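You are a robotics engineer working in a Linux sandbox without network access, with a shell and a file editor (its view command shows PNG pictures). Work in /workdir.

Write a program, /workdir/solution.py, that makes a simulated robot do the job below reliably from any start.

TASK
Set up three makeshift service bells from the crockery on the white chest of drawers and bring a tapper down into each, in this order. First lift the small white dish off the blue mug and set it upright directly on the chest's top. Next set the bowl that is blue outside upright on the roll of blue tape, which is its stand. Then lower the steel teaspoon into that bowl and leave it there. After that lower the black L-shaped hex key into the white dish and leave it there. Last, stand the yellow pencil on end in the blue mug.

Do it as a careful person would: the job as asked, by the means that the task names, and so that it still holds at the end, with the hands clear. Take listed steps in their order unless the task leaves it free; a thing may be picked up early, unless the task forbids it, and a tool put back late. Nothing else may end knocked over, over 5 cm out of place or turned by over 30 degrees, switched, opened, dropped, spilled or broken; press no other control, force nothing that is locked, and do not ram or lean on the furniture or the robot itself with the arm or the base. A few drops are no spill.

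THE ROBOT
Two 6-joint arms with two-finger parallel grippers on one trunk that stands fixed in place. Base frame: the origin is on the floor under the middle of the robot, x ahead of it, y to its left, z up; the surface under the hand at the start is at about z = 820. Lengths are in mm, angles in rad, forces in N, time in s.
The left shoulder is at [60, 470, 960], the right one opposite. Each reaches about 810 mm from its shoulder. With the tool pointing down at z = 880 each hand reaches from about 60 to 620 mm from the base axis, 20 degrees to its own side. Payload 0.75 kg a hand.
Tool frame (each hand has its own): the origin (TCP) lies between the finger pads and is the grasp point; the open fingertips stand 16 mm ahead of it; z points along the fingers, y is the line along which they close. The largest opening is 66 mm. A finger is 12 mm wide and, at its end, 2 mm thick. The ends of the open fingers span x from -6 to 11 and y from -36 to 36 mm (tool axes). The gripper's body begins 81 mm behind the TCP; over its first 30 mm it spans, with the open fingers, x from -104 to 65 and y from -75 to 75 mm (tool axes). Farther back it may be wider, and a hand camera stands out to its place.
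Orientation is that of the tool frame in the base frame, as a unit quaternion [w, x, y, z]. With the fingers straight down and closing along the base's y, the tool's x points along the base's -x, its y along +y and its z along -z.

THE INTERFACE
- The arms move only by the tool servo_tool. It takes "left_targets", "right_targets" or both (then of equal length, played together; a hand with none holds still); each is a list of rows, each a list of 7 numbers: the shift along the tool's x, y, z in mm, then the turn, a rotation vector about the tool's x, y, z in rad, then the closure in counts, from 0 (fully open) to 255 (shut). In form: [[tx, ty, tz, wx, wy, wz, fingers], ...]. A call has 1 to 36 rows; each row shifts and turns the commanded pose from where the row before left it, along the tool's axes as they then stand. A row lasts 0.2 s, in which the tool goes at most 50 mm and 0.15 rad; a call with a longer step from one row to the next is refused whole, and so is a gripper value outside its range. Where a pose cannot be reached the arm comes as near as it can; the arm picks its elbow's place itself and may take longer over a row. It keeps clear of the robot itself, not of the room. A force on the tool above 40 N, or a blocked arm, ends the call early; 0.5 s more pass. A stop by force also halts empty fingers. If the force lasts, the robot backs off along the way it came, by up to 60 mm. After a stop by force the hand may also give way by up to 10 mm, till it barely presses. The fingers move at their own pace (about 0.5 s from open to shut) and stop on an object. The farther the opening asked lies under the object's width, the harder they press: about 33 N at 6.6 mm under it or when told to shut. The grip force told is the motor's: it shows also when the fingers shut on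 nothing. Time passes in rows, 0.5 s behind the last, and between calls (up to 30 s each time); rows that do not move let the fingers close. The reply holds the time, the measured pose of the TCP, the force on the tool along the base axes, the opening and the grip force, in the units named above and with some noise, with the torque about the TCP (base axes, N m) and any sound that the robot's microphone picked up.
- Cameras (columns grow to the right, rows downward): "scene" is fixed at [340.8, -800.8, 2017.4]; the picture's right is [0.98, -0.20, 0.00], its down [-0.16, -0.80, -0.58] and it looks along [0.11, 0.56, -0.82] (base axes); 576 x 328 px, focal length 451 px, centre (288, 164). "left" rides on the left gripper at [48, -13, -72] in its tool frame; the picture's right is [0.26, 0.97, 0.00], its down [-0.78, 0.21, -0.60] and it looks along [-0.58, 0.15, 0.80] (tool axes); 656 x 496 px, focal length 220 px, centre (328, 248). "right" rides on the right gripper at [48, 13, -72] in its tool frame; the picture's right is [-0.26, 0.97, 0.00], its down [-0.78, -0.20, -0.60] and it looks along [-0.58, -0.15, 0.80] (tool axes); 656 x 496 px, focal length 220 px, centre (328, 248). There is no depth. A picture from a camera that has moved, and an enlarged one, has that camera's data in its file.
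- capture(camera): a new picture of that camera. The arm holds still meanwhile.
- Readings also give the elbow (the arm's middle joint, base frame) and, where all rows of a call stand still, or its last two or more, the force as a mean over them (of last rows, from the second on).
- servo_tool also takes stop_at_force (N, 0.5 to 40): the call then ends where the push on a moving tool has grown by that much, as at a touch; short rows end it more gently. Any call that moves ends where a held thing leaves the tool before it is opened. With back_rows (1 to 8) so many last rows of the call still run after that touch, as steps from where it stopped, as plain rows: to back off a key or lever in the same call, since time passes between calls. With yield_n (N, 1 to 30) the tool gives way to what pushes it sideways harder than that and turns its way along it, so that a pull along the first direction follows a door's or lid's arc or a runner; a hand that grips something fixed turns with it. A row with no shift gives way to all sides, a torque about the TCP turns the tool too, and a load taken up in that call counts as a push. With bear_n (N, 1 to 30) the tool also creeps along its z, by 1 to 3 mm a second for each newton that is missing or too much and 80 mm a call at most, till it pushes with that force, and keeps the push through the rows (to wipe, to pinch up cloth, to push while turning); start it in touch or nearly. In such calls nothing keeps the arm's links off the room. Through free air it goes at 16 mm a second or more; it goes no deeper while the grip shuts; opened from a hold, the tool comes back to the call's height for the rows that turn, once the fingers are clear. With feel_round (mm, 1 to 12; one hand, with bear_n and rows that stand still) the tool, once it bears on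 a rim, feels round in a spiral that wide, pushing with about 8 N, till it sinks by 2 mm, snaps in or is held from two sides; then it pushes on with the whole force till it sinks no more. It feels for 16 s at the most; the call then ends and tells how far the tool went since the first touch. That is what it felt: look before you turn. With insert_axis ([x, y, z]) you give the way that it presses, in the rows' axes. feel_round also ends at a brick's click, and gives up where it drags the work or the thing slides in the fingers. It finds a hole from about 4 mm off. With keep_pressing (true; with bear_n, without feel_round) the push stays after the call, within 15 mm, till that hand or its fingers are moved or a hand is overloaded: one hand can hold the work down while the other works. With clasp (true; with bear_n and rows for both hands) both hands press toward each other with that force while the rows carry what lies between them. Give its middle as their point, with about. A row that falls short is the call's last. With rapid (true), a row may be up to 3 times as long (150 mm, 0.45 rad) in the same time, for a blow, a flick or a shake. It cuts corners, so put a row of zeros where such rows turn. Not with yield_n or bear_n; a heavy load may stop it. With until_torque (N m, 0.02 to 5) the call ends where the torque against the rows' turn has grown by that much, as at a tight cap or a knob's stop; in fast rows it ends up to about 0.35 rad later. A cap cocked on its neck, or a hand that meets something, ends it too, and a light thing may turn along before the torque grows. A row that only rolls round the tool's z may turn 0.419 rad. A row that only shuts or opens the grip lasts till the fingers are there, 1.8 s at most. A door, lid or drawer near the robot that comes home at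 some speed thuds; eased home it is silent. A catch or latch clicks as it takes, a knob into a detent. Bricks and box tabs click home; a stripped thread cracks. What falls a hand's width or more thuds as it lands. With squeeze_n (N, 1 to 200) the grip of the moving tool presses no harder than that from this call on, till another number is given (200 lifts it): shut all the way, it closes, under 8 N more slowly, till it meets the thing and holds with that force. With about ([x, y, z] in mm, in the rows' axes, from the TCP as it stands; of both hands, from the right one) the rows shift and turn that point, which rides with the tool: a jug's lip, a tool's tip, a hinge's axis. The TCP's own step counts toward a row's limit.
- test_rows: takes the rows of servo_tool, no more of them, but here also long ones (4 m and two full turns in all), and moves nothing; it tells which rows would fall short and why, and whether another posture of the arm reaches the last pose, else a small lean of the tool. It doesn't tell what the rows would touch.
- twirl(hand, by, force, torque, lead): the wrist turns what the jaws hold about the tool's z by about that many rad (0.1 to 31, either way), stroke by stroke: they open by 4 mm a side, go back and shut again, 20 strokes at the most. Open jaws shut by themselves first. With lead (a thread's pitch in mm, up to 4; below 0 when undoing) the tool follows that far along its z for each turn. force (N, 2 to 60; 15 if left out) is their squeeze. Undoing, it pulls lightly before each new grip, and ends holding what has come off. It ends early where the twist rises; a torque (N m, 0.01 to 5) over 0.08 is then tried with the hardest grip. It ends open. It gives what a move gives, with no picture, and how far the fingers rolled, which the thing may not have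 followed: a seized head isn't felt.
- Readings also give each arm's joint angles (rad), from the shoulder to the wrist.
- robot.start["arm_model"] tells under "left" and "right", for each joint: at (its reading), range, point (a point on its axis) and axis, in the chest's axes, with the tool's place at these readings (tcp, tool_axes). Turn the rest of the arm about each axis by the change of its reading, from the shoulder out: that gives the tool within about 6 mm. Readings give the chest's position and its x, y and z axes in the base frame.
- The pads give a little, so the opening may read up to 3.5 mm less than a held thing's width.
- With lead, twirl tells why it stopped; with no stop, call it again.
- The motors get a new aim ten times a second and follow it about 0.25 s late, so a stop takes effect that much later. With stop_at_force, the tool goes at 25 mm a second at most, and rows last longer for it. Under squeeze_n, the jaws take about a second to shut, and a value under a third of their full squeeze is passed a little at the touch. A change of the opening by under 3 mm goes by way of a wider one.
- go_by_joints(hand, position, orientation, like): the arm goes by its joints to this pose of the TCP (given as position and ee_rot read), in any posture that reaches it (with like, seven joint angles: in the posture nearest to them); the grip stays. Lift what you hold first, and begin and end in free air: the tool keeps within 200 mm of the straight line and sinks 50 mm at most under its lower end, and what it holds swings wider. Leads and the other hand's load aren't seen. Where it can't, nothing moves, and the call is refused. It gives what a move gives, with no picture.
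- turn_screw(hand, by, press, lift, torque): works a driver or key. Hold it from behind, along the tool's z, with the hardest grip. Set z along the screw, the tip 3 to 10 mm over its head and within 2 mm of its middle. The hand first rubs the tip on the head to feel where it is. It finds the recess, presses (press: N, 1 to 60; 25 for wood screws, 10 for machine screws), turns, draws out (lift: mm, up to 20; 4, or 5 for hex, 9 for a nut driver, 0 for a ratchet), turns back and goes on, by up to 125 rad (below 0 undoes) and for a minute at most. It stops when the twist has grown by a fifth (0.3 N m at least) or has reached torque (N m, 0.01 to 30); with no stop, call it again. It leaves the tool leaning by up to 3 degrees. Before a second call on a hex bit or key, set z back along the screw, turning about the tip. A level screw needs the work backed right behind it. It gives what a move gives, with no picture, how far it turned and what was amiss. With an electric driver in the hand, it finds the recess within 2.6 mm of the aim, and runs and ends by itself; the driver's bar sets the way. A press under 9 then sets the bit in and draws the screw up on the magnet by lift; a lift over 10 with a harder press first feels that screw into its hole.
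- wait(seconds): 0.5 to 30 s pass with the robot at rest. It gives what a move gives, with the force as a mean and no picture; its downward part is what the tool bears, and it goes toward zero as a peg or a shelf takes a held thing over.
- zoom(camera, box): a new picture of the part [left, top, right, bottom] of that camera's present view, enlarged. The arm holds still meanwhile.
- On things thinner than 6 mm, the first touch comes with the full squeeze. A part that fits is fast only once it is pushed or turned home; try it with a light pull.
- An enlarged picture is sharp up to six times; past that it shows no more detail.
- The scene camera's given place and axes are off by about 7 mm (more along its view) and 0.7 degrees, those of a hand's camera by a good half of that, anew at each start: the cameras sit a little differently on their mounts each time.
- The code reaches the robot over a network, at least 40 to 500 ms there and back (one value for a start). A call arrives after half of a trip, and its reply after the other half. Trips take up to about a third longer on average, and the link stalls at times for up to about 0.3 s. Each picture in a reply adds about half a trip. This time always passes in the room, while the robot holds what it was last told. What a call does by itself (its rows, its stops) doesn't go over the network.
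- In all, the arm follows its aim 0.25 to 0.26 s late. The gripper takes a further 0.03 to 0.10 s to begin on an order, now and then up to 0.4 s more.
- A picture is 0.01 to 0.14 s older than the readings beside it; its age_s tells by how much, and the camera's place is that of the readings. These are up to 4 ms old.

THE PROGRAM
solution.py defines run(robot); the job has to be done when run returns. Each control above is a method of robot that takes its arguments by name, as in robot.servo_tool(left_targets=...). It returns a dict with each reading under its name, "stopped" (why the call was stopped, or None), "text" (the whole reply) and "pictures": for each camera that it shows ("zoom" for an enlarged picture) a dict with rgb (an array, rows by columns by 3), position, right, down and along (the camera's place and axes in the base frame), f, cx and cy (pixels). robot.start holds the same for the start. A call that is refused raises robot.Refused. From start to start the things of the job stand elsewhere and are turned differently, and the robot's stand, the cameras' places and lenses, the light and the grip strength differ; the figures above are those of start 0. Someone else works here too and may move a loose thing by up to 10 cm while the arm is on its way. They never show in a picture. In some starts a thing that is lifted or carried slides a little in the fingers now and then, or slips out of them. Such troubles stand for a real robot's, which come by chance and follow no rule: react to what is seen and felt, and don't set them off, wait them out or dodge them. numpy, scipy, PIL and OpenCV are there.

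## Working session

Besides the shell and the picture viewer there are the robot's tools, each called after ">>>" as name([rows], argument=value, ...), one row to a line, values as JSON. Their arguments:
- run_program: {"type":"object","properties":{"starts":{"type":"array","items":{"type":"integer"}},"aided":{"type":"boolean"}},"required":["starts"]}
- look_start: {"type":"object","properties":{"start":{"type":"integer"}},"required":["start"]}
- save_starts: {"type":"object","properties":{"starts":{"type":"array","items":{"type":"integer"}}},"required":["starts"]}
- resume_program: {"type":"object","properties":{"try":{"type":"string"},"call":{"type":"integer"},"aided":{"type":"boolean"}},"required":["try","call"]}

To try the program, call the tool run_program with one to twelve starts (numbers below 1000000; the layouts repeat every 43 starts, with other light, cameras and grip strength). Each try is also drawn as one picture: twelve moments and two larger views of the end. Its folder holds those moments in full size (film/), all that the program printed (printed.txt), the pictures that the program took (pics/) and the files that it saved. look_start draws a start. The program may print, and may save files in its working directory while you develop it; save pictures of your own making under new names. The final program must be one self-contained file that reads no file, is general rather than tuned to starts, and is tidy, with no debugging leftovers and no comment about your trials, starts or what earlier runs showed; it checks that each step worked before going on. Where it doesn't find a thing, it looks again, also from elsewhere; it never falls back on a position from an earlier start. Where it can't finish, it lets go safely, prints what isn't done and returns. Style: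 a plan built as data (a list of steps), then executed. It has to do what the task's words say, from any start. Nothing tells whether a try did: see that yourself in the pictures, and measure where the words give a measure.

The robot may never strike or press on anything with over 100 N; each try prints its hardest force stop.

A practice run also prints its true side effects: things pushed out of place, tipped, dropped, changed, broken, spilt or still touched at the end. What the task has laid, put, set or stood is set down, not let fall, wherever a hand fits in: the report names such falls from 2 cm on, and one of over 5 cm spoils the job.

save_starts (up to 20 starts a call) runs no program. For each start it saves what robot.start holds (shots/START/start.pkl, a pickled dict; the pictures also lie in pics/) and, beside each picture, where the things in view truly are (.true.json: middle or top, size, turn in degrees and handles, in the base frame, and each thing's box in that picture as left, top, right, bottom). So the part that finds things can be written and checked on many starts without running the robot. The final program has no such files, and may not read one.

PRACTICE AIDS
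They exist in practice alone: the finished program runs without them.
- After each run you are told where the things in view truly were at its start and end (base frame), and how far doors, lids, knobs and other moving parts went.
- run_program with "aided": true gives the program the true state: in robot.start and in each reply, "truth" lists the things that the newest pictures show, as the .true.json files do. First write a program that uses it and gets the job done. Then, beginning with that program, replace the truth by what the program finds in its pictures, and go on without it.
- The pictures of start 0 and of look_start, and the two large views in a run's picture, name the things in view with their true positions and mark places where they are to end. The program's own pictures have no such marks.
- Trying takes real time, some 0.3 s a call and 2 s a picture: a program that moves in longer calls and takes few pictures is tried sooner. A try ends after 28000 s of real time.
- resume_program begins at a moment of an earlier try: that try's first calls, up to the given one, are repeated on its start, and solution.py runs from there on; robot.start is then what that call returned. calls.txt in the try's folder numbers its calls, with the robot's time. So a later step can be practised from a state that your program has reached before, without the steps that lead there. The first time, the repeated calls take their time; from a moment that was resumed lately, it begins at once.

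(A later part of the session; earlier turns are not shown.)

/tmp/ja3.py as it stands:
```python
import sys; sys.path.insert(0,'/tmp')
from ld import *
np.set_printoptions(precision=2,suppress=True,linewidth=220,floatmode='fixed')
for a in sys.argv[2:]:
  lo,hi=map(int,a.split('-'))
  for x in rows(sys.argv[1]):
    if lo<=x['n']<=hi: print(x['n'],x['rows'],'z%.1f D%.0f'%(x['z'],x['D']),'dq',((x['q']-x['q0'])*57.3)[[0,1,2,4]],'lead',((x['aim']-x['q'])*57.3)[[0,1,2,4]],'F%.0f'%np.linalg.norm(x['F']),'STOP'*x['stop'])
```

```bash
cd /workdir; f(){ awk -v a=$2 -v b=$3 '$1>=a && $1<=b' runs/018_start$1/notes.txt | grep -v "locate\| map \|MAP" | sed 's/TRUTH.*bowl/TRUTH bowl/; s/| poon.*//' | cut -c1-150; echo; }; f 18 46 77; f 1 52 67; f 16 92 105; f 17 80 93; f 26 105 123
```

```text
  46 TRUTH bowl [ 682 -122  854] y-13 t0 | tape [538 174 832] y11 t0 
  46 MOVE bowl right 4.3 [550.7  34.  820. ] tilt 34 
  51 find bowl 1.00/0.60/2.42 [ 0.1 -0.2 -0.  -0.1 -0.  -0.2]  @ [ 682 -122] z[820 888] y-13 t0
  57 find bowl 0.99/0.50/2.43 [-0.1 -0.1  0.1 -0.1  0.  -0.2]  @ [ 682 -122] z[820 888] y-13 t0
  62 descend [26.4  6.8 -2.9] [-2.6  0.4 -2.9 -0.4  0.6  0.2] 
  63 shut 0.0 [-0.6 -0.3 -2.  -0.1  0.1 -0.1]  @ [703 -68] z[820 888] y-12 t0
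  63 SETBACK the fingers have no sound grip on the bowl  @ [703 -68] z[820 888] y-12 t0
  71 TRUTH bowl [703 -68 854] y-12 t0 | tape [538 174 832] y11 t0 
  74 TRUTH bowl [703 -68 854] y-12 t0 | tape [538 174 832] y11 t0 
  77 TRUTH bowl [703 -68 854] y-12 t0 | tape [538 174 832] y11 t0 
  77 END cpu 34 

  52 TRUTH bowl [661 -92 854] y177 t0 | tape [573 277 832] y88 t0 
  52 MOVE bowl right 4.9 [468.1  65.7 820. ] tilt 23 
  57 find bowl 0.98/0.50/2.42 [-0.3  0.1  0.1 -0.1 -0.1 -0.3]  @ [661 -92] z[820 888] y177 t0
  60 find bowl 0.57/0.71/2.29 [-11.  -89.9   1.   -0.2   0.1   0.4]  @ [ 651 -182] z[820 888] y177 t0
  60 SETBACK the bowl is not where it was  @ [ 651 -182] z[820 888] y177 t0
  67 TRUTH bowl [ 651 -182  854] y177 t0 | tape [573 277 832] y88 t0 
  67 MOVE bowl right 1.6 [468.1  65.7 820. ] tilt 18 

  92 TRUTH bowl [486   2 854] y-55 t0 | tape [558 137 832] y72 t0 
  92 MOVE bowl left 0.0 None tilt 18 
  96 find bowl 0.98/0.63/2.43 [-0.2 -0.1  0.3  0.   0.1  0.1]  @ [486   2] z[820 888] y-55 t0
  98 find bowl 0.98/0.50/2.30 [85.6  0.3  0.4 -0.4 -0.  14.8]  @ [571   3] z[820 888] y-56 t0
  98 SETBACK the bowl is not where it was  @ [571   3] z[820 888] y-56 t0
 105 TRUTH bowl [571   3 854] y-56 t0 | tape [558 137 832] y72 t0 
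 105 MOVE bowl left 0.4 None tilt 18 

  80 TRUTH bowl [507 -32 854] y107 t0 | tape [535 131 832] y-10 t0 
  80 MOVE bowl left 0.1 None tilt 18 
  86 find bowl 0.92/0.80/2.43 [ -5.4 -58.4   2.3  -0.2  -0.  -15. ]  @ [500 -88] z[820 888] y108 t0
  86 SETBACK the bowl is not where it was  @ [500 -88] z[820 888] y108 t0
  93 TRUTH bowl [ 496 -125  854] y108 t0 | tape [535 131 832] y-10 t0 
  93 MOVE bowl right 1.6 [508.6 -26.4 820. ] tilt 18 

 105 TRUTH bowl [467 -80 854] y63 t0 | tape [595 147 832] y63 t0 
 105 MOVE bowl left 0.4 None tilt 23 
 111 find bowl 0.00/0.00/0.00 [0. 0. 0. 0. 0. 0.]  @ [467 -80] z[820 888] y63 t0
 111 SETBACK the bowl is not where it was  @ [467 -80] z[820 888] y63 t0
 112 STOP stopped in row 4 (left hand): the force on the tool passed its limit at 40 N (the readings 600.3161994183354 
 123 TRUTH bowl [467 -80 854] y63 t0 | tape [595 147 832] y63 t0 
 123 MOVE bowl left 0.4 None tilt 23 
```

```bash
cd /workdir; f(){ awk -v a=$2 -v b=$3 '$1>=a && $1<=b' runs/018_start$1/notes.txt | grep -v " map \|MAP\|TRUTH" | sed 's/stopped in row//; s/the commanded pose is now the//' | cut -c1-140; echo; }; f 26 106 116; python /tmp/ja3.py 018_start26 106-113;  f 20 122 140 | grep -v locate;  f 20 223 243| grep -v locate; python /tmp/ja3.py 018_start20 136-140 238-242; f 25 160 210 | grep -v locate; python /tmp/ja3.py 018_start25 177-181
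```

```text
 107 locate 0.00 [0. 0. 0. 0. 0. 0.] [0. 0. 0.] 
 111 locate 0.60 [-0.  -0.8 -0.5  2.1 -0.3 -1.4] [ 2.2 -3.5  2. ] 
 111 find bowl 0.00/0.00/0.00 [0. 0. 0. 0. 0. 0.]  @ [467 -80] z[820 888] y63 t0
 111 SETBACK the bowl is not where it was  @ [467 -80] z[820 888] y63 t0
 112 STOP  4 (left hand): the force on the tool passed its limit at 40 N (the readings 600.3161994183354 

106 19 z1050.3 D485 dq [ 39.14   8.77 -19.02  63.55] lead [-17.14  25.31  27.75  23.19] F12 
108 11 z943.6 D580 dq [  4.30  20.00 -39.71 -19.94] lead [-23.30  22.10  39.76  10.14] F30 
109 10 z888.2 D572 dq [-5.21 -2.46  4.70 -3.27] lead [-24.17  16.59  43.61  -1.30] F23 
110 7 z846.9 D590 dq [  0.40  12.09 -12.20  24.41] lead [-25.55  15.61  54.84 -13.36] F32 
112 4 z846.8 D596 dq [ 0.92  2.92 -5.10  2.69] lead [0.00 0.00 0.00 0.00] F16 STOP
113 7 z934.5 D593 dq [ -0.92 -10.43   2.69   6.07] lead [ 0.36  0.44 -3.39  2.08] F37 
 122 MOVE spoon left 0.4 None tilt 15 
 125 find spoon 0.94/0.84/1.73 [ 2.2  3.6 -0.1 -0.   0.  -1.7]  @ [326   9] z[820 834] y-126 t0
 127 find spoon 0.78/0.81/1.67 [-0.3  0.  -0.1 -0.   0.  -0.8]  @ [326   9] z[820 834] y-126 t0
 130 descend [ 4.9 -0.8] [-0.3 -0.6 -0.8 -0.1  0.1 -0.2] 
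 135 touch [ 8.2  3.6 -0.1 -0.1 -0.1  0.6] 
 137 shut 6.9 [-1.4  1.2 -0.5  0.3  0.3 -0.4]  @ [327   8] z[818 836] y-128 t8
 140 STOP  7 (left hand): the held thing left the tool;   540.0320894110445 
 140 SETBACK the spoon has slipped from the fingers  @ [335  14] z[816 839] y-130 t18

 223 MOVE spoon left 1.5 None tilt 15 
 225 find spoon 0.67/0.98/1.83 [ 2.7 -1.2  0.1  0.  -0.  -5.3]  @ [349  -6] z[816 839] y-111 t18
 227 find spoon 0.71/0.83/1.73 [-0.2 -0.1  0.1  0.  -0.  -0.2]  @ [349  -6] z[816 839] y-111 t18
 230 descend [ 5.3 -2.2] [-1.7  0.7 -2.2  0.3  0.4 -0.2] 
 236 touch [6.8 5.9 3.8 1.2 0.2 0.2 0.2] 
 238 shut 7.2 [-1.2  1.   0.3 -0.   0.3 -0.3]  @ [351  -6] z[816 839] y-113 t18
 242 STOP  13 (left hand): the held thing left the tool;  552.4039310532371 
 242 SETBACK the spoon has slipped from the fingers  @ [516 139] z[816 839] y-144 t168

136 3 z834.7 D517 dq [0.00 0.11 0.00 0.23] lead [-0.07  0.65  0.11 -0.11] F11 
137 7 z834.6 D517 dq [0.00 0.00 0.00 0.00] lead [-0.07  0.65  0.11 -0.11] F8 
138 5 z879.8 D525 dq [-0.11 -3.38 -3.09  5.96] lead [ 0.06 -1.71 -0.89  0.58] F9 
140 7 z954.1 D546 dq [ 0.00 -3.44 -8.48 11.00] lead [0.00 0.00 0.00 0.00] F9 STOP
238 7 z834.9 D519 dq [0.00 0.00 0.00 0.29] lead [ 0.02  0.34  0.40 -0.55] F10 
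239 5 z875.7 D529 dq [ 0.00 -2.69 -3.50  6.47] lead [-0.07 -2.63 -0.23 -0.01] F12 
241 7 z955.8 D549 dq [ 0.00 -4.01 -8.60 12.03] lead [ 0.03 -2.15 -0.99  0.44] F9 
242 17 z993.2 D557 dq [ 8.42 -1.72 -3.61 10.08] lead [0.00 0.00 0.00 0.00] F11 STOP
 160 MOVE hex key left 0.5 None tilt 15 
 163 find hex key 1.00/1.00/2.36 [ 0.2 -0.3  0.2 -0.  -0.  -0.8]  @ [401 135] z[820 825] y158 t0
 167 find hex key 0.98/1.00/2.36 [ 0.1 -0.1  0.1 -0.  -0.1 -0.2]  @ [401 135] z[820 825] y158 t0
 171 descend [4.2 0. ] [-1.   0.5  0.  -0.3 -0.1  0.1] 
 176 touch [ 9.   4.3 -0.8 -0.8 -0.8 -0.4] 
 178 shut 4.4 [ 2.2 -1.8 -0.1 -0.6 -0.6  0.3]  @ [401 134] z[820 825] y157 t0
 181 SETBACK the hex key has slipped from the fingers  @ [443 251] z[820 828] y-174 t178
 187 MOVE hex key left 0.5 None tilt 15 
 190 find hex key 1.00/1.00/2.36 [ 0.2 -0.1  0.   0.  -0.   0.8]  @ [442 276] z[820 825] y-174 t180
 194 find hex key 0.93/1.00/2.36 [-0.1 -0.   0.   0.   0.  -0.3]  @ [442 276] z[820 825] y-174 t180
 198 descend [4.5 0.5] [ 0.  -1.2  0.5 -0.1  0.  -0.2] 
 205 touch [ 9.5  6.9  3.4  1.7 -0.7 -3.1 -3.1 -3.1] 
 207 shut 4.7 [ 0.1 -1.3 -3.5 -0.2 -0.4 -0.2]  @ [442 274] z[820 825] y-174 t180
 209 SETBACK the hex key can't be set down as it is held  @ [439 278] z[865 872] y-174 t179

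177 3 z837.8 D428 dq [0.00 0.11 0.00 0.00] lead [ 0.04  1.18 -0.01  0.27] F11 
178 7 z839.1 D428 dq [ 0.00 -0.11  0.00 -0.40] lead [ 0.04  1.30 -0.01  0.67] F8 
179 5 z884.0 D439 dq [ 0.00 -4.47 -2.92  8.54] lead [ 0.04 -0.98 -0.70  0.61] F9 
181 6 z944.9 D458 dq [ 0.00 -4.81 -5.27  9.97] lead [ 0.04 -0.67 -1.01  0.64] F9 
```

```bash
cd /workdir; ls; wc -l parts/*; ls dev; cat dev/stub.py; cat dev/build.py
```

```text
bak
dev
out
parts
pics
runs
shots
solution.py
start0
  109 parts/p1_geometry.py
  279 parts/p2_shapes.py
  257 parts/p3_vision.py
  324 parts/p4_arm.py
   77 parts/p5_map.py
  223 parts/p6_plan.py
   25 parts/p7_steps.py
  189 parts/p8_survey.py
  248 parts/p9_job.py
 1731 total
__pycache__
build.py
bw.py
cal.py
ed.py
exp.py
exp_bowl.py
exp_dish.py
exp_dish2.py
harness.py
kin.py
load.py
looks.py
mos.py
plot.py
rp.py
rs.py
sm.py
stub.py
tplan.py
tr.py
tsurvey.py
tsv.py
v.py
import os, sys
os.environ['OMP_NUM_THREADS']='1'; os.environ['OPENBLAS_NUM_THREADS']='1'
sys.path.insert(0,'/workdir/dev')
import harness
def run(robot): harness.main(robot)
"""Joins the parts into the self-contained program, without the development notes."""
import glob,re,ast,sys
src='\n\n\n'.join(open(f).read().strip('\n') for f in sorted(glob.glob('/workdir/parts/p*.py')))+'\n'
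src=src.replace('SKEW=[0.3]\n','').replace('SKEW[0]','0.3')
src=''.join(l for l in src.splitlines(True) if not re.match(r'\s*note\(',l))
src=re.sub(r'\n{4,}','\n\n\n',src)
assert 'note(' not in src; ast.parse(src)
open(sys.argv[1] if len(sys.argv)>1 else '/workdir/solution.py','w').write(src)
print(src.count('\n'),'lines; long:',[i+1 for i,l in enumerate(src.splitlines()) if len(l)>120])
```

```bash
cd /workdir; cat parts/p1_geometry.py parts/p4_arm.py
```

```text
"""Sets up three service bells: dish, bowl and mug, each with its tapper.

The scene camera maps the chest's top. Each step of PLAN is then planned on that map, steered by the
camera of the working hand, and checked in a new survey before the next one begins.
Lengths are in mm and angles in rad; poses are 4 x 4 matrices in the base frame.
"""
from collections import Counter
from contextlib import suppress
from dataclasses import dataclass, replace
from itertools import islice, product

import cv2
import numpy as np
from scipy.spatial.transform import Rotation

# ---------------------------------------------------------------- geometry

UP = np.array([0.0, 0.0, 1.0])
DEG = np.pi / 180


def unit(v):
    v = np.asarray(v, float)
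    return v / np.maximum(np.linalg.norm(v, axis=-1, keepdims=True), 1e-9)


def shift(x, y=None, z=None):
    """The pose that shifts by a vector, or by three numbers (arrays of them give arrays of poses)."""
    v = np.asarray(x, float) if y is None else np.stack(np.broadcast_arrays(x, y, z), -1)
    pose = np.tile(np.eye(4), v.shape[:-1] + (1, 1))
    pose[..., :3, 3] = v
    return pose


def turn(axis, angle):
    """The pose that turns about the axis 'x', 'y' or 'z'."""
    i, j = {"x": (1, 2), "y": (2, 0), "z": (0, 1)}[axis]
    pose = np.tile(np.eye(4), np.shape(angle) + (1, 1))
    pose[..., i, i] = pose[..., j, j] = np.cos(angle)
    pose[..., j, i] = np.sin(angle)
    pose[..., i, j] = -np.sin(angle)
    return pose


def inverse(pose):
    return np.linalg.inv(pose)


def place(pose, points):
    """Points given in the frame of a pose (or of several), in the frame that the pose is given in."""
    return np.asarray(points, float) @ np.swapaxes(pose[..., :3, :3], -1, -2) + pose[..., None, :3, 3]


def nudged(pose, change):
    """The pose shifted by change[:3] and turned about its own origin by the rotation vector change[3:]."""
    new = pose.copy()
    new[:3, 3] += change[:3]
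    new[:3, :3] = Rotation.from_rotvec(change[3:]).as_matrix() @ pose[:3, :3]
    return new


def difference(new, old):
    """The change for which nudged(old, change) is new."""
    return np.r_[new[:3, 3] - old[:3, 3], Rotation.from_matrix(new[:3, :3] @ old[:3, :3].T).as_rotvec()]


def lever(arm):
    """Converts a small change about a pivot into the change about the point at `arm` from it."""
    matrix = np.eye(6)
    matrix[:3, 3:] = np.cross(arm, np.eye(3))
    return matrix


def spread(*sigmas):
    return np.diag(np.square(sigmas))


def apart(a, b):
    """The level distance between two poses."""
    return np.linalg.norm(a[..., :2, 3] - b[..., :2, 3], axis=-1)


def lean(pose):
    return np.arccos(np.clip(pose[..., 2, 2], -1, 1))


def to_polyline(points, corners):
    """The distances of points from a line through the corners."""
    least = np.inf
    for a, b in zip(corners[:-1], corners[1:]):
        off = points - a
        off = off - np.clip(off @ (b - a) / ((b - a) @ (b - a)), 0, 1)[..., None] * (b - a)
        least = np.minimum(least, np.einsum("...i,...i", off, off))
    return np.sqrt(least)


def along_polyline(corners, step):
    """Points about a step apart on a line through the corners, whose further columns are blended too."""
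    corners = np.asarray(corners, float)
    run = np.r_[0, np.cumsum(np.linalg.norm(np.diff(corners[:, :3], axis=0), axis=1))]
    at = np.linspace(0, run[-1], int(np.ceil(run[-1] / step)) + 1)
    return np.column_stack([np.interp(at, run, column) for column in corners.T])


def around(radius, height, count):
    angle = np.arange(count) * 2 * np.pi / count
    return np.column_stack([radius * np.cos(angle), radius * np.sin(angle), np.full(count, float(height))])


# ---------------------------------------------------------------- the arms

LINKS = (305.9, 300.0, 200.0)           # shoulder to elbow, to wrist, to TCP
FINGERTIP = np.array([4.3, 0.0, 16.0])  # middle of the fingertips in the tool frame
WIDEST = 66.0
STILL = np.array([0.03, 0.07, 0.07, 0.05, 0.05, 0.05]) * DEG    # a joint that near its goal is left alone
PLAY = spread(*np.array([0.4, 0.6, 0.6, 2.5, 1.2, 3.0]) * DEG, 4, 4, 3)     # of the joints, and the map's offset


class Setback(Exception):
    """Something went otherwise than planned; the step begins anew with a look at the chest."""


def finger_span(z):
    """A finger's section at the height z in the tool frame: from x, to x, and from y, to y beyond half the gap."""
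    back = 15.0 - z
    return -0.5 - 0.34 * back, 9.3 + 0.2 * back, 0.09 * back, 2 + 0.42 * back


def finger_balls(gap):
    balls = []
    for z in (13.5, 8, 0, -11, -25, -42, -62):
        x0, x1, y0, y1 = finger_span(z)
        radius = max(2.0, (y1 - y0) / 2)
        balls += [(x, way * (gap + y0 + y1) / 2, z, radius)
                  for x in np.linspace(x0 + radius, x1 - radius, 3) for way in (1, -1)]
    return np.array(balls)


def body_balls(side):
    rail = [(0, y, -102, 24) for y in np.linspace(-54, 54, 5)]
    spine = [(x, 0, -105, 27) for x in np.linspace(-80, 40, 6)]
    wrist = [(0, 0, z, 44) for z in (-135, -165, -200)]
    return np.array(rail + spine + wrist + [(54, -13 * side, -86, 24)], float)


def place_balls(pose, balls):
    centres = place(pose, balls[:, :3])
    return np.concatenate([centres, np.broadcast_to(balls[:, 3:], centres.shape[:-1] + (1,))], -1)


class Fingers:
    """The edges of the open fingers that the hand's own camera sees, in the tool frame."""

    def outline(self, eye):
        rows = []
        for way in (1, -1):
            a, b, c, d = np.array([(9.3, 33, 15.5), (-0.45, 32.55, 14.5), (-21.9, 38.2, -48.1),
                                   (18.6, 50.9, -28.7)]) * [1, way, 1]
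            rows += [line_edge(eye, p, q, (p + q) / 2 - inside, LIGHT, 1, count)
                     for p, q, inside, count in ((a, b, d, 6), (b, c, d, 16), (a, d, c, 16))]
        return np.vstack(rows)

    def probes(self, eye):
        return []


class Arm:
    """One arm. Its poses are true ones on the map; `play` is what lies between them and the readings."""

    def __init__(self, robot, hand):
        self.robot, self.hand = robot, hand
        self.side = 1 if hand == "left" else -1
        self.shoulder = np.array([60.0, 470.0 * self.side, 960.0])
        self.body = body_balls(self.side)
        self.home = shift(75, 219 * self.side, 1040) @ turn("z", -1.3 * self.side) @ turn("y", np.pi - 0.1)
        self.play, self.doubt = np.zeros(9), PLAY.copy()
        self.counts = 0
        self.load = None        # the shape in the fingers and its pose in the tool frame
        w, x, y, z = robot.start[f"{hand}_ee_rot"]
        read = shift(robot.start[f"{hand}_position"])
        read[:3, :3] = Rotation.from_quat([x, y, z, w]).as_matrix()
        self.zeros = self.solve(read) - self.joint_readings(robot.start)
        self.take_reading(robot.start)
        self.aim = self.looked_from = self.angles
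        self.bias = np.zeros(6)  # lead of the aim over each joint in the middle of its dead band
        self.mount = inverse(self.chain(self.angles)[-1]) @ camera_pose(robot.start["pictures"][hand])
        self.calibrated = False

    # The linkage

    def chain(self, angles):
        """The frames of the six joints and of the tool."""
        frames = [shift(self.shoulder)]
        for axis, length, angle in zip("zyyzyz", (0, 0, *LINKS[:2], 0, 0), np.moveaxis(angles, -1, 0)):
            frames.append(frames[-1] @ shift(0, 0, length) @ turn(axis, angle))
        return frames[1:] + [frames[-1] @ shift(0, 0, LINKS[2])]

    def wrist(self, pose):
        return pose[..., :3, 3] - LINKS[2] * pose[..., :3, 2] - self.shoulder

    def solve(self, pose):
        """The joint angles for a pose (or several), with the elbow up."""
        x, y, z = np.moveaxis(self.wrist(pose), -1, 0)
        upper, fore = LINKS[:2]
        elbow = np.arccos(np.clip((x * x + y * y + z * z - upper ** 2 - fore ** 2) / (2 * upper * fore), -1, 1))
        heading = np.arctan2(y, x)
        reach = np.arctan2(np.hypot(x, y), z) - np.arctan2(fore * np.sin(elbow), upper + fore * np.cos(elbow))
        rest = turn("y", -reach - elbow) @ turn("z", -heading) @ pose
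        return np.stack([heading, reach, elbow, np.arctan2(rest[..., 1, 2], rest[..., 0, 2]), lean(rest),
                         np.arctan2(rest[..., 2, 1], -rest[..., 2, 0])], -1)

    def strain(self, pose, limits=FULL_REACH):
        """How hard a pose is for the arm: 0 at ease, and without bounds near a limit or a straight wrist."""
        _, reach, elbow, twist, bend, roll = np.moveaxis(self.solve(pose), -1, 0)
        stretch, level = np.linalg.norm(self.wrist(pose), axis=-1), apart(pose, shift(self.shoulder))
        parts = np.array([ramp(stretch - limits[0], -62, 0), ramp(level - limits[1], -70, 0),
                          ramp(reach, 1.25, 1.39), ramp(elbow, 2.4, 2.8), ramp(abs(twist), 1.2, 2.5),
                          ramp(-bend, -0.6, -0.22), ramp(bend, 1.95, 2.15), ramp(abs(roll), 2.6, 2.95)])
        return np.where(parts.max(0) < 1, (parts ** 3 + 2 * parts ** 16).sum(0), np.inf)

    def raised(self, pose, height):
        """The pose lifted, and drawn toward the shoulder where the arm would be too short for it."""
        wrist = self.wrist(pose)
        longest = np.maximum(np.linalg.norm(wrist, axis=-1), 566)
        level = np.sqrt(np.maximum(longest ** 2 - (wrist[..., 2] + height) ** 2, 1))
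        excess = np.maximum(1 - level / np.hypot(wrist[..., 0], wrist[..., 1]), 0)
        return shift(-excess * wrist[..., 0], -excess * wrist[..., 1], height) @ pose

    def links(self, pose):
        """Balls along the forearm and the upper arm."""
        frames = self.chain(self.solve(pose))
        return np.concatenate([place_balls(frames[k], np.array([(0, 0, z, 42.0) for z in range(100, 301, 50)]))
                               for k in (1, 2)], -2)

    # Readings

    def joint_readings(self, reply):
        """The readings of the six joints that move, with the same sense of turn for both arms."""
        return np.delete(reply[f"{self.hand}_joint angles"], 2) * [-self.side, 1, 1, -self.side, 1, -self.side]

    def take_reading(self, reply):
        self.angles, self.gap = self.zeros + self.joint_readings(reply), reply[f"{self.hand}_finger_gap"]

    @property
    def pose(self):
        return shift(self.play[6:]) @ self.chain(self.angles + self.play[:6])[-1]

    @property
    def held(self):
        return self.pose @ self.load[1]

    def angles_for(self, pose):
        return self.solve(shift(-self.play[6:]) @ pose) - self.play[:6]

    def sensitivity(self):
        """How the tool's pose changes with the play."""
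        *joints, tool = self.chain(self.angles + self.play[:6])
        axes = [frame[:3, "xyz".index(axis)] for frame, axis in zip(joints, "zyyzyz")]
        columns = [np.r_[np.cross(axis, tool[:3, 3] - frame[:3, 3]), axis] for frame, axis in zip(joints, axes)]
        return np.column_stack(columns + [np.eye(6, 3)])

    # Moves

    def play_rows(self, rows):
        """Tells whether the rows ran to their end."""
        for start in range(0, len(rows), 36):
            reply = self.robot.servo_tool(**{f"{self.hand}_targets": rows[start:start + 36]})
            self.take_reading(reply)
            if reply["stopped"]:
                note("STOP", reply["stopped"][:90], np.linalg.norm(self.wrist(self.pose)))
                self.aim, self.bias = self.angles, np.zeros(6)
            if self.load and (self.gap < self.load[0].thickness[0] / 3 or "left the tool" in (reply["stopped"] or "")):
                name, self.load = self.load[0].name, None
                raise Setback(f"the {name} has slipped from the fingers")
            if reply["stopped"]:
                return False
        return True

    def sticking(self, angles):
        """Half the dead band that friction gives each joint; the shoulder's grows with the reach."""
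        reach = np.hypot(*self.wrist(self.chain(angles)[-1])[:2])
        return np.array([0.1, np.interp(reach, (330, 540), (0.55, 1.1)), 0.28, 0.08, 0.08, 0.08]) * DEG

    def run_to(self, goal, pace):
        """Takes the joints straight to these angles, at most `pace` mm a row. Tells whether nothing stopped them.

        Each joint's aim keeps to that edge of its dead band where it moves toward the goal.
        Of shoulder and elbow, one that stays is drawn the same way as the other.
        """
        start = self.angles
        way = np.sign(goal - start) * (abs(goal - start) > STILL)
        way[1:3] = way[1] or 0.6 * way[2], way[2] or (2.5 if way[1] < 0 else 0.6) * way[1]
        first, last = (angles + self.bias + way * self.sticking(angles) for angles in (start, goal))
        aims = [self.aim]
        for aim, most in ((first, 40), (last, pace)):
            line = self.chain(np.linspace(aims[-1], aim, 9))[-1]
            steps = np.array([difference(b, a) for a, b in zip(line, line[1:])]) * [1, 1, 1, 280, 280, 280]
            longest = np.linalg.norm(steps.reshape(-1, 3), axis=1).max()
            aims += list(np.linspace(aims[-1], aim, int(8 * longest / most) + 2)[1:])
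        line = self.chain(np.array(aims))[-1]
        rows = [[*difference(inverse(a) @ b, np.eye(4)).tolist(), self.counts] for a, b in zip(line, line[1:])]
        self.aim = last
        if not self.play_rows(rows + [[0] * 6 + [self.counts]]):
            return False
        lead, moved, half = self.aim - self.angles, self.angles - start, self.sticking(self.angles)
        self.bias = np.where(moved * np.sign(way) > 4 * STILL, lead - np.sign(way) * half,
                             np.clip(self.bias, lead - half, lead + half))
        return True

    def legs(self, pose):
        """The joint angles by which a move to the pose goes.

        Where the arm is nearly straight, the friction of a shoulder and an elbow that turn opposite ways reads
        as an overload. There they take turns, and the one that lifts the hand goes first.
        """
        start, goal = self.angles, self.angles_for(pose)
        change = goal - start
        bent = 1.05 if self.load and self.load[0] is BOWL else 0.8
        if change[1] * change[2] > 0 or abs(change[1]) < STILL[1]:
            return [goal]
        further = np.linalg.norm(self.wrist(pose)) - np.linalg.norm(self.wrist(self.pose))
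        if abs(further) < 1:
            goal = self.angles_for(shift(-further * unit(self.wrist(pose))) @ pose)
            goal[2] = start[2]
        if abs(further) < 1 or min(start[2], goal[2]) > bent:
            return [goal]
        border = start + change * np.clip((bent - start[2]) / change[2], 0, 1)
        a, b = (start, border) if change[2] > 0 else (border, goal)
        middle = self.chain((a + b) / 2)
        wrist = self.chain(np.r_[(a[0] + b[0]) / 2, np.minimum(a, b)[1:]])[3]
        corner = self.solve(shift(wrist[:3, 3] - middle[3][:3, 3]) @ middle[-1])
        points = [start, a, corner, b, goal]
        return [q for before, q in zip(points, points[1:]) if not np.allclose(before, q)]

    def move(self, pose, pace):
        """Goes to the pose by the joints. Friction alone can stop the arm, so a stopped move is taken up again."""
        for share in (1, 0.6, 0.4):
            legs, before = self.legs(pose), None
            for goal in legs:
                if before is not None:
                    goal = np.where(abs(goal - before) < 1e-6, self.angles, goal)
                if not self.run_to(goal, pace * share):
                    break
                before = goal
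            else:
                return
        raise Setback(f"the {self.hand} arm is held up")

    def travel(self, poses):
        for pose in poses:
            self.move(pose, 20.0 if self.load else 35.0)

    def miss(self, pose):
        change = difference(pose, self.pose)
        return np.linalg.norm(change[:3]) + 40 * np.linalg.norm(change[3:])

    def settle(self, pose, within, tries):
        for _ in range(tries):
            if self.miss(pose) > within:
                self.move(pose, 12.0)

    def over(self, pose):
        return self.pose[2, 3] - pose[2, 3]

    def descend(self, pose, height):
        """Comes down to this height over the pose in ever shorter steps. Tells whether the way was free."""
        lefts = [self.over(pose) - height]
        while lefts[-1] > 1.2:
            if len(lefts) > 3 and lefts[-4] - lefts[-1] < min(lefts[-1], 10) / 2 or len(lefts) > 15:
                return lefts[-1] < 4
            self.move(self.raised(pose, height + max(lefts[-1] - 25, 0.3 * lefts[-1] - 1.5, 0)), 12.0)
            lefts.append(self.over(pose) - height)
        note("descend", np.array(lefts), difference(self.pose, self.raised(pose, height)) * [1, 1, 1, 57, 57, 57])
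        return True

    def touch_down(self, pose, below):
        """Creeps down toward the pose and at most so far below it, till something bears the hand."""
        heights, biases = [self.over(pose)], [self.bias]
        while heights[-1] > 1 - below:
            goal = self.angles_for(self.raised(pose, heights[-1] - 2.5))
            goal[1:3] = np.maximum(goal, self.angles)[1:3]
            stopped = not self.run_to(goal, 12.0)
            heights.append(self.over(pose))
            biases.append(self.bias)
            if stopped or len(heights) > 3 and heights[-4] - heights[-1] < 2.5:
                note("touch", np.array(heights))
                self.bias = biases[max(len(biases) - 4, 0)]
                self.run_to(self.angles + 2 * STILL * [0, 1, 1, 0, 0, 0], 12.0)
                return
        note("no touch", np.array(heights))

    def open(self, gap):
        self.counts = int(np.clip(255 * (1 - gap / WIDEST), 0, 255))
        if abs(self.gap - gap) > 2:
            self.play_rows([[0] * 6 + [self.counts]] * 3)

    def shut(self):
        self.counts = 255
        self.play_rows([[0] * 6 + [255]] * 7)

    # The hand's camera

    def view(self, top):
        picture = self.robot.capture(camera=self.hand)["pictures"][self.hand]
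        view = View(picture, self.pose @ self.mount, top)
        if not self.calibrated and self.gap > WIDEST - 2:
            seen = fit(view, Fingers(), self.pose, spread(4, 4, 4, 0.005, 0.005, 0.005), 24)
            if seen.support > 0.6:
                self.mount, self.calibrated = inverse(seen.pose) @ view.pose, True
                view.pose = self.pose @ self.mount
        for way in (1, -1):
            corners = [(x, way * (self.gap / 2 + y), z) for z in np.linspace(16, -75, 20)
                       for x in finger_span(z)[:2] for y in finger_span(z)[2:]]
            knuckle = [(26, way * (self.gap / 2 + y), z) for y in (8, 30) for z in (-45, -60)]
            view.cover(place(self.pose, corners + knuckle), 4)
        return view

    def locate(self, view, landmarks):
        """Corrects the play, and with it the view's pose, by where the landmarks' edges lie in the view."""
        self.doubt += PLAY * min(0.5, 0.01 + 0.25 * np.sum((self.angles - self.looked_from) ** 2))
        self.looked_from = self.angles
        jacobian, pivot = self.sensitivity(), shift(self.pose[:3, 3])
        doubt = jacobian @ self.doubt @ jacobian.T
        reach = int(np.clip(700 * np.sqrt(np.trace(doubt[3:, 3:])), 9, 36))
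        seen = best_fit(view, Edges(landmarks, pivot), pivot, doubt, reach)
        if seen.support > 0.45:
            gain = self.doubt @ jacobian.T @ np.linalg.inv(doubt)
            self.play -= gain @ difference(seen.pose, pivot)
            self.doubt -= gain @ (doubt - seen.doubt) @ gain.T
            view.pose = self.pose @ self.mount
        note("locate", "%.2f" % seen.support, self.play[:6] / DEG, self.play[6:])
```

```bash
cd /workdir; cat parts/p2_shapes.py parts/p5_map.py
```

```text
# ---------------------------------------------------------------- the things
#
# A thing's frame has its origin on the surface that it rests on, under its middle, with z up.
# Its outline, seen from an eye, is a table with a row for each point of it: the point, the outward
# normal of the plane of sight, the channel that shows the edge and the sign of its step outward
# (0 for either). Its probes are points that must show a certain colour. Of a thing that is handled,
# `opening` is the gap with which the fingers come, `thickness` the range of the gap in a sound grip,
# and `reach` how far the wrist and, on the level, the TCP may be from the shoulder while it is held.

TOP = 820.0                             # height of the chest's top
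HALF_TOP = np.array([225.0, 450.0])     # half its depth and width
LIGHT, BLUE = 0, 1
FULL_REACH = np.array([592.0, 860.0])


def edge_rows(points, normals, channel, sign):
    return np.column_stack([points, normals, np.full((len(points), 2), (channel, sign))])


def curve_edge(eye, points, tangents, outward, channel, sign):
    normals = unit(np.cross(tangents, eye - points))
    return edge_rows(points, normals * np.sign((normals * outward).sum(1))[:, None], channel, sign)


def line_edge(eye, a, b, outward, channel, sign, count):
    points = a + (b - a) * np.linspace(0.06, 0.94, count)[:, None]
    return curve_edge(eye, points, b - a, outward, channel, sign)


def ring_edge(eye, radius, height, channel, sign, count, side=0):
    """A level circle, or only its near (side 1) or far (side -1) part."""
    points = around(radius, height, count)
    outward = unit(points * [1, 1, 0])
    normals = unit(np.cross(np.cross(UP, outward), eye - points)) * np.sign(eye[2] - height)
    return edge_rows(points, normals, channel, sign)[side * ((eye - points) * outward).sum(1) >= 0]


def flank_edge(eye, profile, channel, sign, count):
    """Both flanks of a body of revolution whose profile is given as (radius, height), from below."""
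    radii, heights = np.transpose(profile)
    height = np.linspace(heights[0], heights[-1], count + 2)[1:-1]
    radius = np.interp(height, heights, radii)
    slope = (np.interp(height + 3, heights, radii) - np.interp(height - 3, heights, radii)) / 6
    cosine = (radius + slope * (eye[2] - height)) / max(np.hypot(*eye[:2]), 1.0)
    rows = []
    for way in (1, -1):
        angle = np.arctan2(eye[1], eye[0]) + way * np.arccos(np.clip(cosine, -1, 1))
        points = np.column_stack([radius * np.cos(angle), radius * np.sin(angle), height])
        normals = unit(np.column_stack([np.cos(angle), np.sin(angle), -slope]))
        rows.append(edge_rows(points, normals, channel, sign)[abs(cosine) < 0.95])
    return np.vstack(rows)


def rod_edge(eye, a, b, channel, sign, count):
    """Both sides of a round rod between two ends, each given as (x, y, z, radius)."""
    a, b = np.array(a, float), np.array(b, float)
    axis = a + (b - a) * np.linspace(0.04, 0.96, count)[:, None]
    normals = unit(np.cross((b - a)[:3], eye - axis[:, :3]))
    return np.vstack([edge_rows(axis[:, :3] + way * axis[:, 3:] * normals, way * normals, channel, sign)
                      for way in (1, -1)])


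def end_edge(eye, end, outward, channel, sign):
    """The end of a rod; it counts four times, as nothing else tells the place along the rod."""
    points = np.tile(np.array(end, float), (4, 1))
    return curve_edge(eye, points, np.cross(outward, eye - points), outward, channel, sign)


def near_side(eye, radius, height):
    points = around(radius, height, 24)
    return points[unit(points * [1, 1, 0]) @ unit(eye * [1, 1, 0]) > 0.45]


class Round:
    """A body of revolution: its section is a line of (radius, height) with a half thickness.

    Its grips pinch the wall: the fingertips' radius and height, and the tool's outward and sideways lean in degrees.
    """
    lies, least_share = shift(0, 0, [0]), 0.5

    def __init__(self):
        self.section = np.array(self.section, float)
        self.radius, self.height = self.section.max(0) + self.half
        rings = along_polyline(np.column_stack([self.section, np.zeros(len(self.section))]), 14)[:, :2]
        points = np.vstack([around(r, z, max(1, int(r / 2.2))) for r, z in rings])
        self.balls = np.column_stack([points, np.full(len(points), self.half)])
        self.hull = np.vstack([around(r + self.half, z + way * self.half, 24) for r, z in self.section for way in (-1, 1)])

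    def distance(self, points):
        flat = np.stack([np.hypot(points[..., 0], points[..., 1]), points[..., 2]], -1)
        return to_polyline(flat, self.section) - self.half


class Slim:
    """A long thing: its spine is a line of (x, y, z, radius). It is gripped at its holds, with any of the tilts."""
    lies, least_share = turn("z", np.arange(120) * 3 * DEG), 0.6
    tilts, opening, thickness, reach = (-45, -30, -15, 0, 15, 30, 45), 30, (3, 11), FULL_REACH

    def __init__(self):
        self.spine = np.array(self.spine, float)
        self.balls = along_polyline(self.spine, 7)
        self.radius = np.hypot(*self.spine[:, :2].T).max() + 3
        self.height = self.spine[:, 2].max() + 3
        self.hull = np.vstack([self.balls[:, :3] + way * self.balls[:, 3:] for way in np.vstack([np.eye(3), -np.eye(3)])])

    def distance(self, points):
        return np.min([to_polyline(points, pair[:, :3]) - pair[:, 3].mean()
                       for pair in np.stack([self.spine[:-1], self.spine[1:]], 1)], 0)


class Dish(Round):
    name = "dish"
    section, half = [(0, 2), (36, 2), (43, 7), (46, 13), (48, 21)], 2.0
    grips = [(45.0, 9.8, 17, tilt) for tilt in (-45, -30, -15, 0, 15, 30, 45)]
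    opening, thickness, reach = 30, (1, 9), FULL_REACH

    def outline(self, eye):
        return np.vstack([ring_edge(eye, 49.5, 22, LIGHT, -1, 72, side=1), ring_edge(eye, 49.5, 22, LIGHT, 0, 72, side=-1)])

    def probes(self, eye):
        return [("pale", np.vstack([around(40, 22, 10), around(20, 22, 5)]))]


class Bowl(Round):
    name = "bowl"
    section, half = [(0, 7), (30, 7), (31, 2), (31, 7), (45, 14), (57, 24), (65, 36), (70, 50), (73, 66)], 2.0
    grips = [(66.4, 40, 18, 0), (66.8, 41, 17, -15), (67.5, 43, 16, -30), (68, 44, 15, -38), (68.2, 45, 15, -45)]
    opening, thickness, reach = 36, (6.5, 16), np.array([590.0, 690.0])

    def outline(self, eye):
        return ring_edge(eye, 73.3, 67.5, LIGHT, -1, 90)

    def probes(self, eye):
        return [("pale", np.vstack([around(64, 67, 12), around(30, 67, 6)]))]


class Tape(Round):
    name = "tape"
    section, half = [(42, 4), (51, 4), (51, 21), (42, 21), (42, 4)], 4.0
    least_share = 0.25

    def outline(self, eye):
        return np.vstack([ring_edge(eye, 55, 25, BLUE, -1, 48, side=-1), ring_edge(eye, 41, 25, BLUE, 1, 40),
                          ring_edge(eye, 55, 0.3, BLUE, -1, 48, side=1),
                          flank_edge(eye, [(55, 0), (55, 25)], BLUE, -1, 3)])

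    def probes(self, eye):
        return [("blue", np.vstack([around(48, 25, 16), near_side(eye, 55, 10)])), ("not blue", around(28, 25, 8)),
                ("not blue", near_side(eye, 66, 0))]


class Mug(Round):
    name = "mug"
    section, half = [(0, 3), (36.5, 3), (36.5, 92.5)], 2.5
    handle = np.array([(40, 0, 80), (58, 0, 81), (70, 0, 68), (71, 0, 48), (60, 0, 32), (40, 0, 26)], float)

    def __init__(self):
        super().__init__()
        self.radius = 78

    def distance(self, points):
        return np.minimum(super().distance(points), to_polyline(points, self.handle) - 8)

    def outline(self, eye):
        return np.vstack([ring_edge(eye, 37, 1.5, BLUE, -1, 40, side=1), ring_edge(eye, 37.5, 94, BLUE, 1, 40),
                          flank_edge(eye, [(37.5, 3), (39.3, 92)], BLUE, -1, 12)])

    def probes(self, eye):
        return [("blue", np.vstack([near_side(eye, 37.5, height) for height in (12, 30, 50)]))]


class Bottle(Round):
    name = "bottle"
    section, half = [(0, 16), (16, 16), (16, 140), (0, 200)], 16.0
    least_share = 1.0

    def outline(self, eye):
        return np.vstack([ring_edge(eye, 15.5, 216, BLUE, 1, 24, side=-1),
                          ring_edge(eye, 15.5, 203, BLUE, 1, 24, side=1)])

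    def probes(self, eye):
        return [("yellow", around(9, 215, 8)), ("not yellow", around(32, 212, 12))]


class Spoon(Slim):
    name = "spoon"
    spine = [(-66, 0, 2.5, 3), (-48, 0, 3, 3), (0, 0, 10, 2.5), (24, 0, 11, 2.5), (40, 0, 8, 8), (60, 0, 8, 8)]
    holds = (-40, -30, -18, -6)

    def outline(self, eye):
        angle = np.linspace(-2.7, 2.7, 24)
        head = np.column_stack([49.5 + 22 * np.cos(angle), 14.2 * np.sin(angle), np.full(24, 9.0)])
        tangents = np.column_stack([-22 * np.sin(angle), 14.2 * np.cos(angle), np.zeros(24)])
        return np.vstack([curve_edge(eye, head, tangents, head - [48, 0, 9], LIGHT, 0),
                          rod_edge(eye, (-66, 0, 2, 4.4), (-45, 0, 3, 4.4), LIGHT, 0, 4),
                          rod_edge(eye, (-42, 0, 3.3, 4.2), (18, 0, 12, 2.4), LIGHT, 0, 11),
                          end_edge(eye, (-70, 0, 2), -np.eye(3)[0], LIGHT, 0)])

    def probes(self, eye):
        axis = along_polyline(self.spine[:4, :3], 9)
        beside = np.vstack([axis[:-1] + [0, 17, 0], axis[:-1] - [0, 17, 0], around(30, 6, 8)[[0, 1, 2, 6, 7]] * [1.3, 1, 1] + [49, 0, 0], [(-82, 0, 0)]])
        head = np.vstack([around(5, 8, 5), around(10.5, 9, 12)]) * [1.6, 1, 1] + [49, 0, 0]
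        return [("steel", head), ("steel", axis), ("not steel", beside)]


class Key(Slim):
    """The short leg is at the +x end and points along +y; with the other face up, the frame's z points down."""
    name = "hex key"
    spine = [(-45, 0, 2.5, 2.7), (38, 0, 2.5, 2.7), (45, 7, 2.5, 2.7), (45, 31, 2.5, 2.7)]
    lies = np.vstack([Slim.lies, Slim.lies @ shift(0, 0, 5) @ turn("x", np.pi)])
    holds, opening = (-20, -8, 6), 26

    def outline(self, eye):
        return np.vstack([rod_edge(eye, (-47, 0, 2.5, 2.7), (37, 0, 2.5, 2.7), LIGHT, 1, 16),
                          rod_edge(eye, (45, 8, 2.5, 2.7), (45, 33, 2.5, 2.7), LIGHT, 1, 7),
                          end_edge(eye, (-47.5, 0, 2.5), -np.eye(3)[0], LIGHT, 1),
                          end_edge(eye, (45, 33.5, 2.5), np.eye(3)[1], LIGHT, 1)])

    def probes(self, eye):
        long_leg, short_leg = along_polyline(self.spine[:2, :3], 7), along_polyline(self.spine[2:, :3], 5)
        beside = np.vstack([long_leg[:-1] + [0, 10, 0], long_leg - [0, 10, 0], short_leg + [10, 0, 0]])
        return [("black", long_leg), ("black", short_leg), ("not black", beside)]


class Pencil(Slim):
    """The point is at the +x end."""
    name = "pencil"
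    spine = [(-83, 0, 3.7, 3.8), (74, 0, 3.7, 3.8), (87, 0, 3.7, 1)]
    holds, tilts = (-40, -28, 28, 40), (-45, -35, -25, -12, 0, 12, 25, 35, 45)

    def outline(self, eye):
        return np.vstack([rod_edge(eye, (-63, 0, 3.7, 3.7), (74, 0, 3.7, 3.7), BLUE, 1, 24),
                          rod_edge(eye, (76, 0, 3.7, 3.3), (85, 0, 3.7, 1.7), BLUE, 1, 2),
                          end_edge(eye, (-63.5, 0, 3.7), -np.eye(3)[0], BLUE, 1),
                          end_edge(eye, (-86.5, 0, 3.7), -np.eye(3)[0], BLUE, 1),
                          end_edge(eye, (86.5, 0, 3.7), np.eye(3)[0], BLUE, 1)])

    def probes(self, eye):
        axis = along_polyline([(-59, 0, 3.7), (75, 0, 3.7)], 8)
        return [("yellow", axis), ("not yellow", np.vstack([axis[::2] + [0, 12, 0], axis[::2] - [0, 12, 0]])),
                ("pink", along_polyline([(-84, 0, 3.7), (-80, 0, 3.7)], 2)), ("yellow", axis[[0, 0, -1, -1]])]


class Chest:
    """The slab of the chest's top; the frame's origin is the middle of its upper face."""
    name = "chest"

    def outline(self, eye):
        corners = np.array([(-1, -1, 0), (1, -1, 0), (1, 1, 0), (-1, 1, 0)]) * [*HALF_TOP, 0]
        rows = []
        for a, b in zip(corners, np.roll(corners, -1, 0)):
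            count, facing = int(np.linalg.norm(b - a) / 18), unit(eye - a) @ unit(a + b) > 0.1
            rows.append(line_edge(eye, a, b, a + b, LIGHT, 0, count))
            if facing:
                rows.append(line_edge(eye, a - 20 * UP, b - 20 * UP, -UP, LIGHT, -1, count // 2))
        return np.vstack(rows)

    def probes(self, eye):
        inside = np.array([(x, y, 0) for x in (-0.9, 0, 0.9) for y in np.linspace(-0.95, 0.95, 9)])
        return [("pale", inside * [*HALF_TOP, 0])]


class Edges:
    """Outlines given in the base frame, taken together as one shape at a pose that has no turn."""

    def __init__(self, rows, pose):
        self.rows = rows - np.r_[pose[:3, 3], np.zeros(5)]

    def outline(self, eye):
        return self.rows.copy()

    def probes(self, eye):
        return []


DISH, BOWL, TAPE, MUG, BOTTLE = Dish(), Bowl(), Tape(), Mug(), Bottle()
SPOON, KEY, PENCIL, CHEST = Spoon(), Key(), Pencil(), Chest()


# ---------------------------------------------------------------- the map

class Table:
    """The chest's top and the pose of each thing on it."""

    def __init__(self, top, things=(), failed=()):
        self.top, self.things = top, dict(things)
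        self.failed = list(failed)  # tool poses of grasps that came to nothing

    def changed(self, shape, pose):
        return Table(self.top, {**self.things, shape: pose}, self.failed)

    def margin(self, points):
        """How far points lie inside the edge of the top."""
        return (HALF_TOP - abs(place(inverse(self.top), points)[..., :2])).min(-1)

    def clearance(self, balls, without=(), floor=True):
        """The least gap, up to 40 mm, that each set of balls leaves to the things, the top and the walls."""
        centres, radii = balls[..., :3], balls[..., 3]
        gaps = np.minimum((self.top[:2, 3] + HALF_TOP + 10 - centres[..., :2]).min(-1) - radii, 40.0)
        if floor:
            gaps = np.minimum(gaps, centres[..., 2] - TOP - radii)
        for shape, pose in self.things.items():
            if shape not in without:
                local = place(inverse(pose), centres)
                near = (np.hypot(local[..., 0], local[..., 1]) - radii < shape.radius + 40) & \
                       (local[..., 2] - radii < shape.height + 40)
                gaps[near] = np.minimum(gaps[near], shape.distance(local[near]) - radii[near])
        return gaps.min(-1)

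    def overlap(self, shape, other):
        """Whether the map has two things in the same place."""
        if shape not in self.things or other not in self.things:
            return False
        return other.distance(place(inverse(self.things[other]) @ self.things[shape], shape.balls[:, :3])).min() < -3

    def rests_on(self, shape, support):
        """Whether the shape lies on or in the support; crockery has to be upright for that."""
        pose = self.things.get(shape)
        if pose is None or isinstance(shape, Round) and lean(pose) > 5 * DEG:
            return False
        if support is CHEST:
            return pose[2, 3] < TOP + 6
        at = self.things.get(support)
        return at is not None and pose[2, 3] > at[2, 3] + 10 and apart(pose, at) < (12 if shape is BOWL else 60)

    def bare(self, view, shape):
        """Where the view is open and shows no other round thing; for the spoon, also nothing beyond the top."""
        mask = view.open.copy()
        for other, pose in self.things.items():
            if other is not shape and isinstance(other, Round):
                view.cover(place(pose, other.hull), 3, mask)
        if shape is SPOON:
            mask *= view.within(place(self.top, level_grid((0, 0), HALF_TOP - 3, 6)))
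        return mask

    def mask(self, view, shape, pose):
        """Where the view is open and no other thing stands before the shape."""
        if not isinstance(shape, Round) and pose[2, 3] < TOP + 10:
            return self.bare(view, shape)
        mask, eye = view.open.copy(), shift(view.eye)
        for other, at in self.things.items():
            if other is not shape and isinstance(other, Round):
                hull, stacked = place(at, other.hull), apart(at, pose) < other.radius
                if at[2, 3] > pose[2, 3] if stacked else apart(at, eye) < apart(pose, eye):
                    view.cover(hull, 3, mask)
                elif stacked and isinstance(shape, Slim):
                    wall = hull[(hull - at[:3, 3]) @ ((view.eye - at[:3, 3]) * [1, 1, 0]) > 0]
                    mask *= np.maximum(1 - view.within(wall), view.within(hull[-24:]))
        return mask

    def landmarks(self, view):
        return np.vstack([view.edges(shape, pose, self.mask(view, shape, pose))[0]
                          for shape, pose in {CHEST: self.top, **self.things}.items()
                          if shape is CHEST or doubt_about(pose) is LYING])
```

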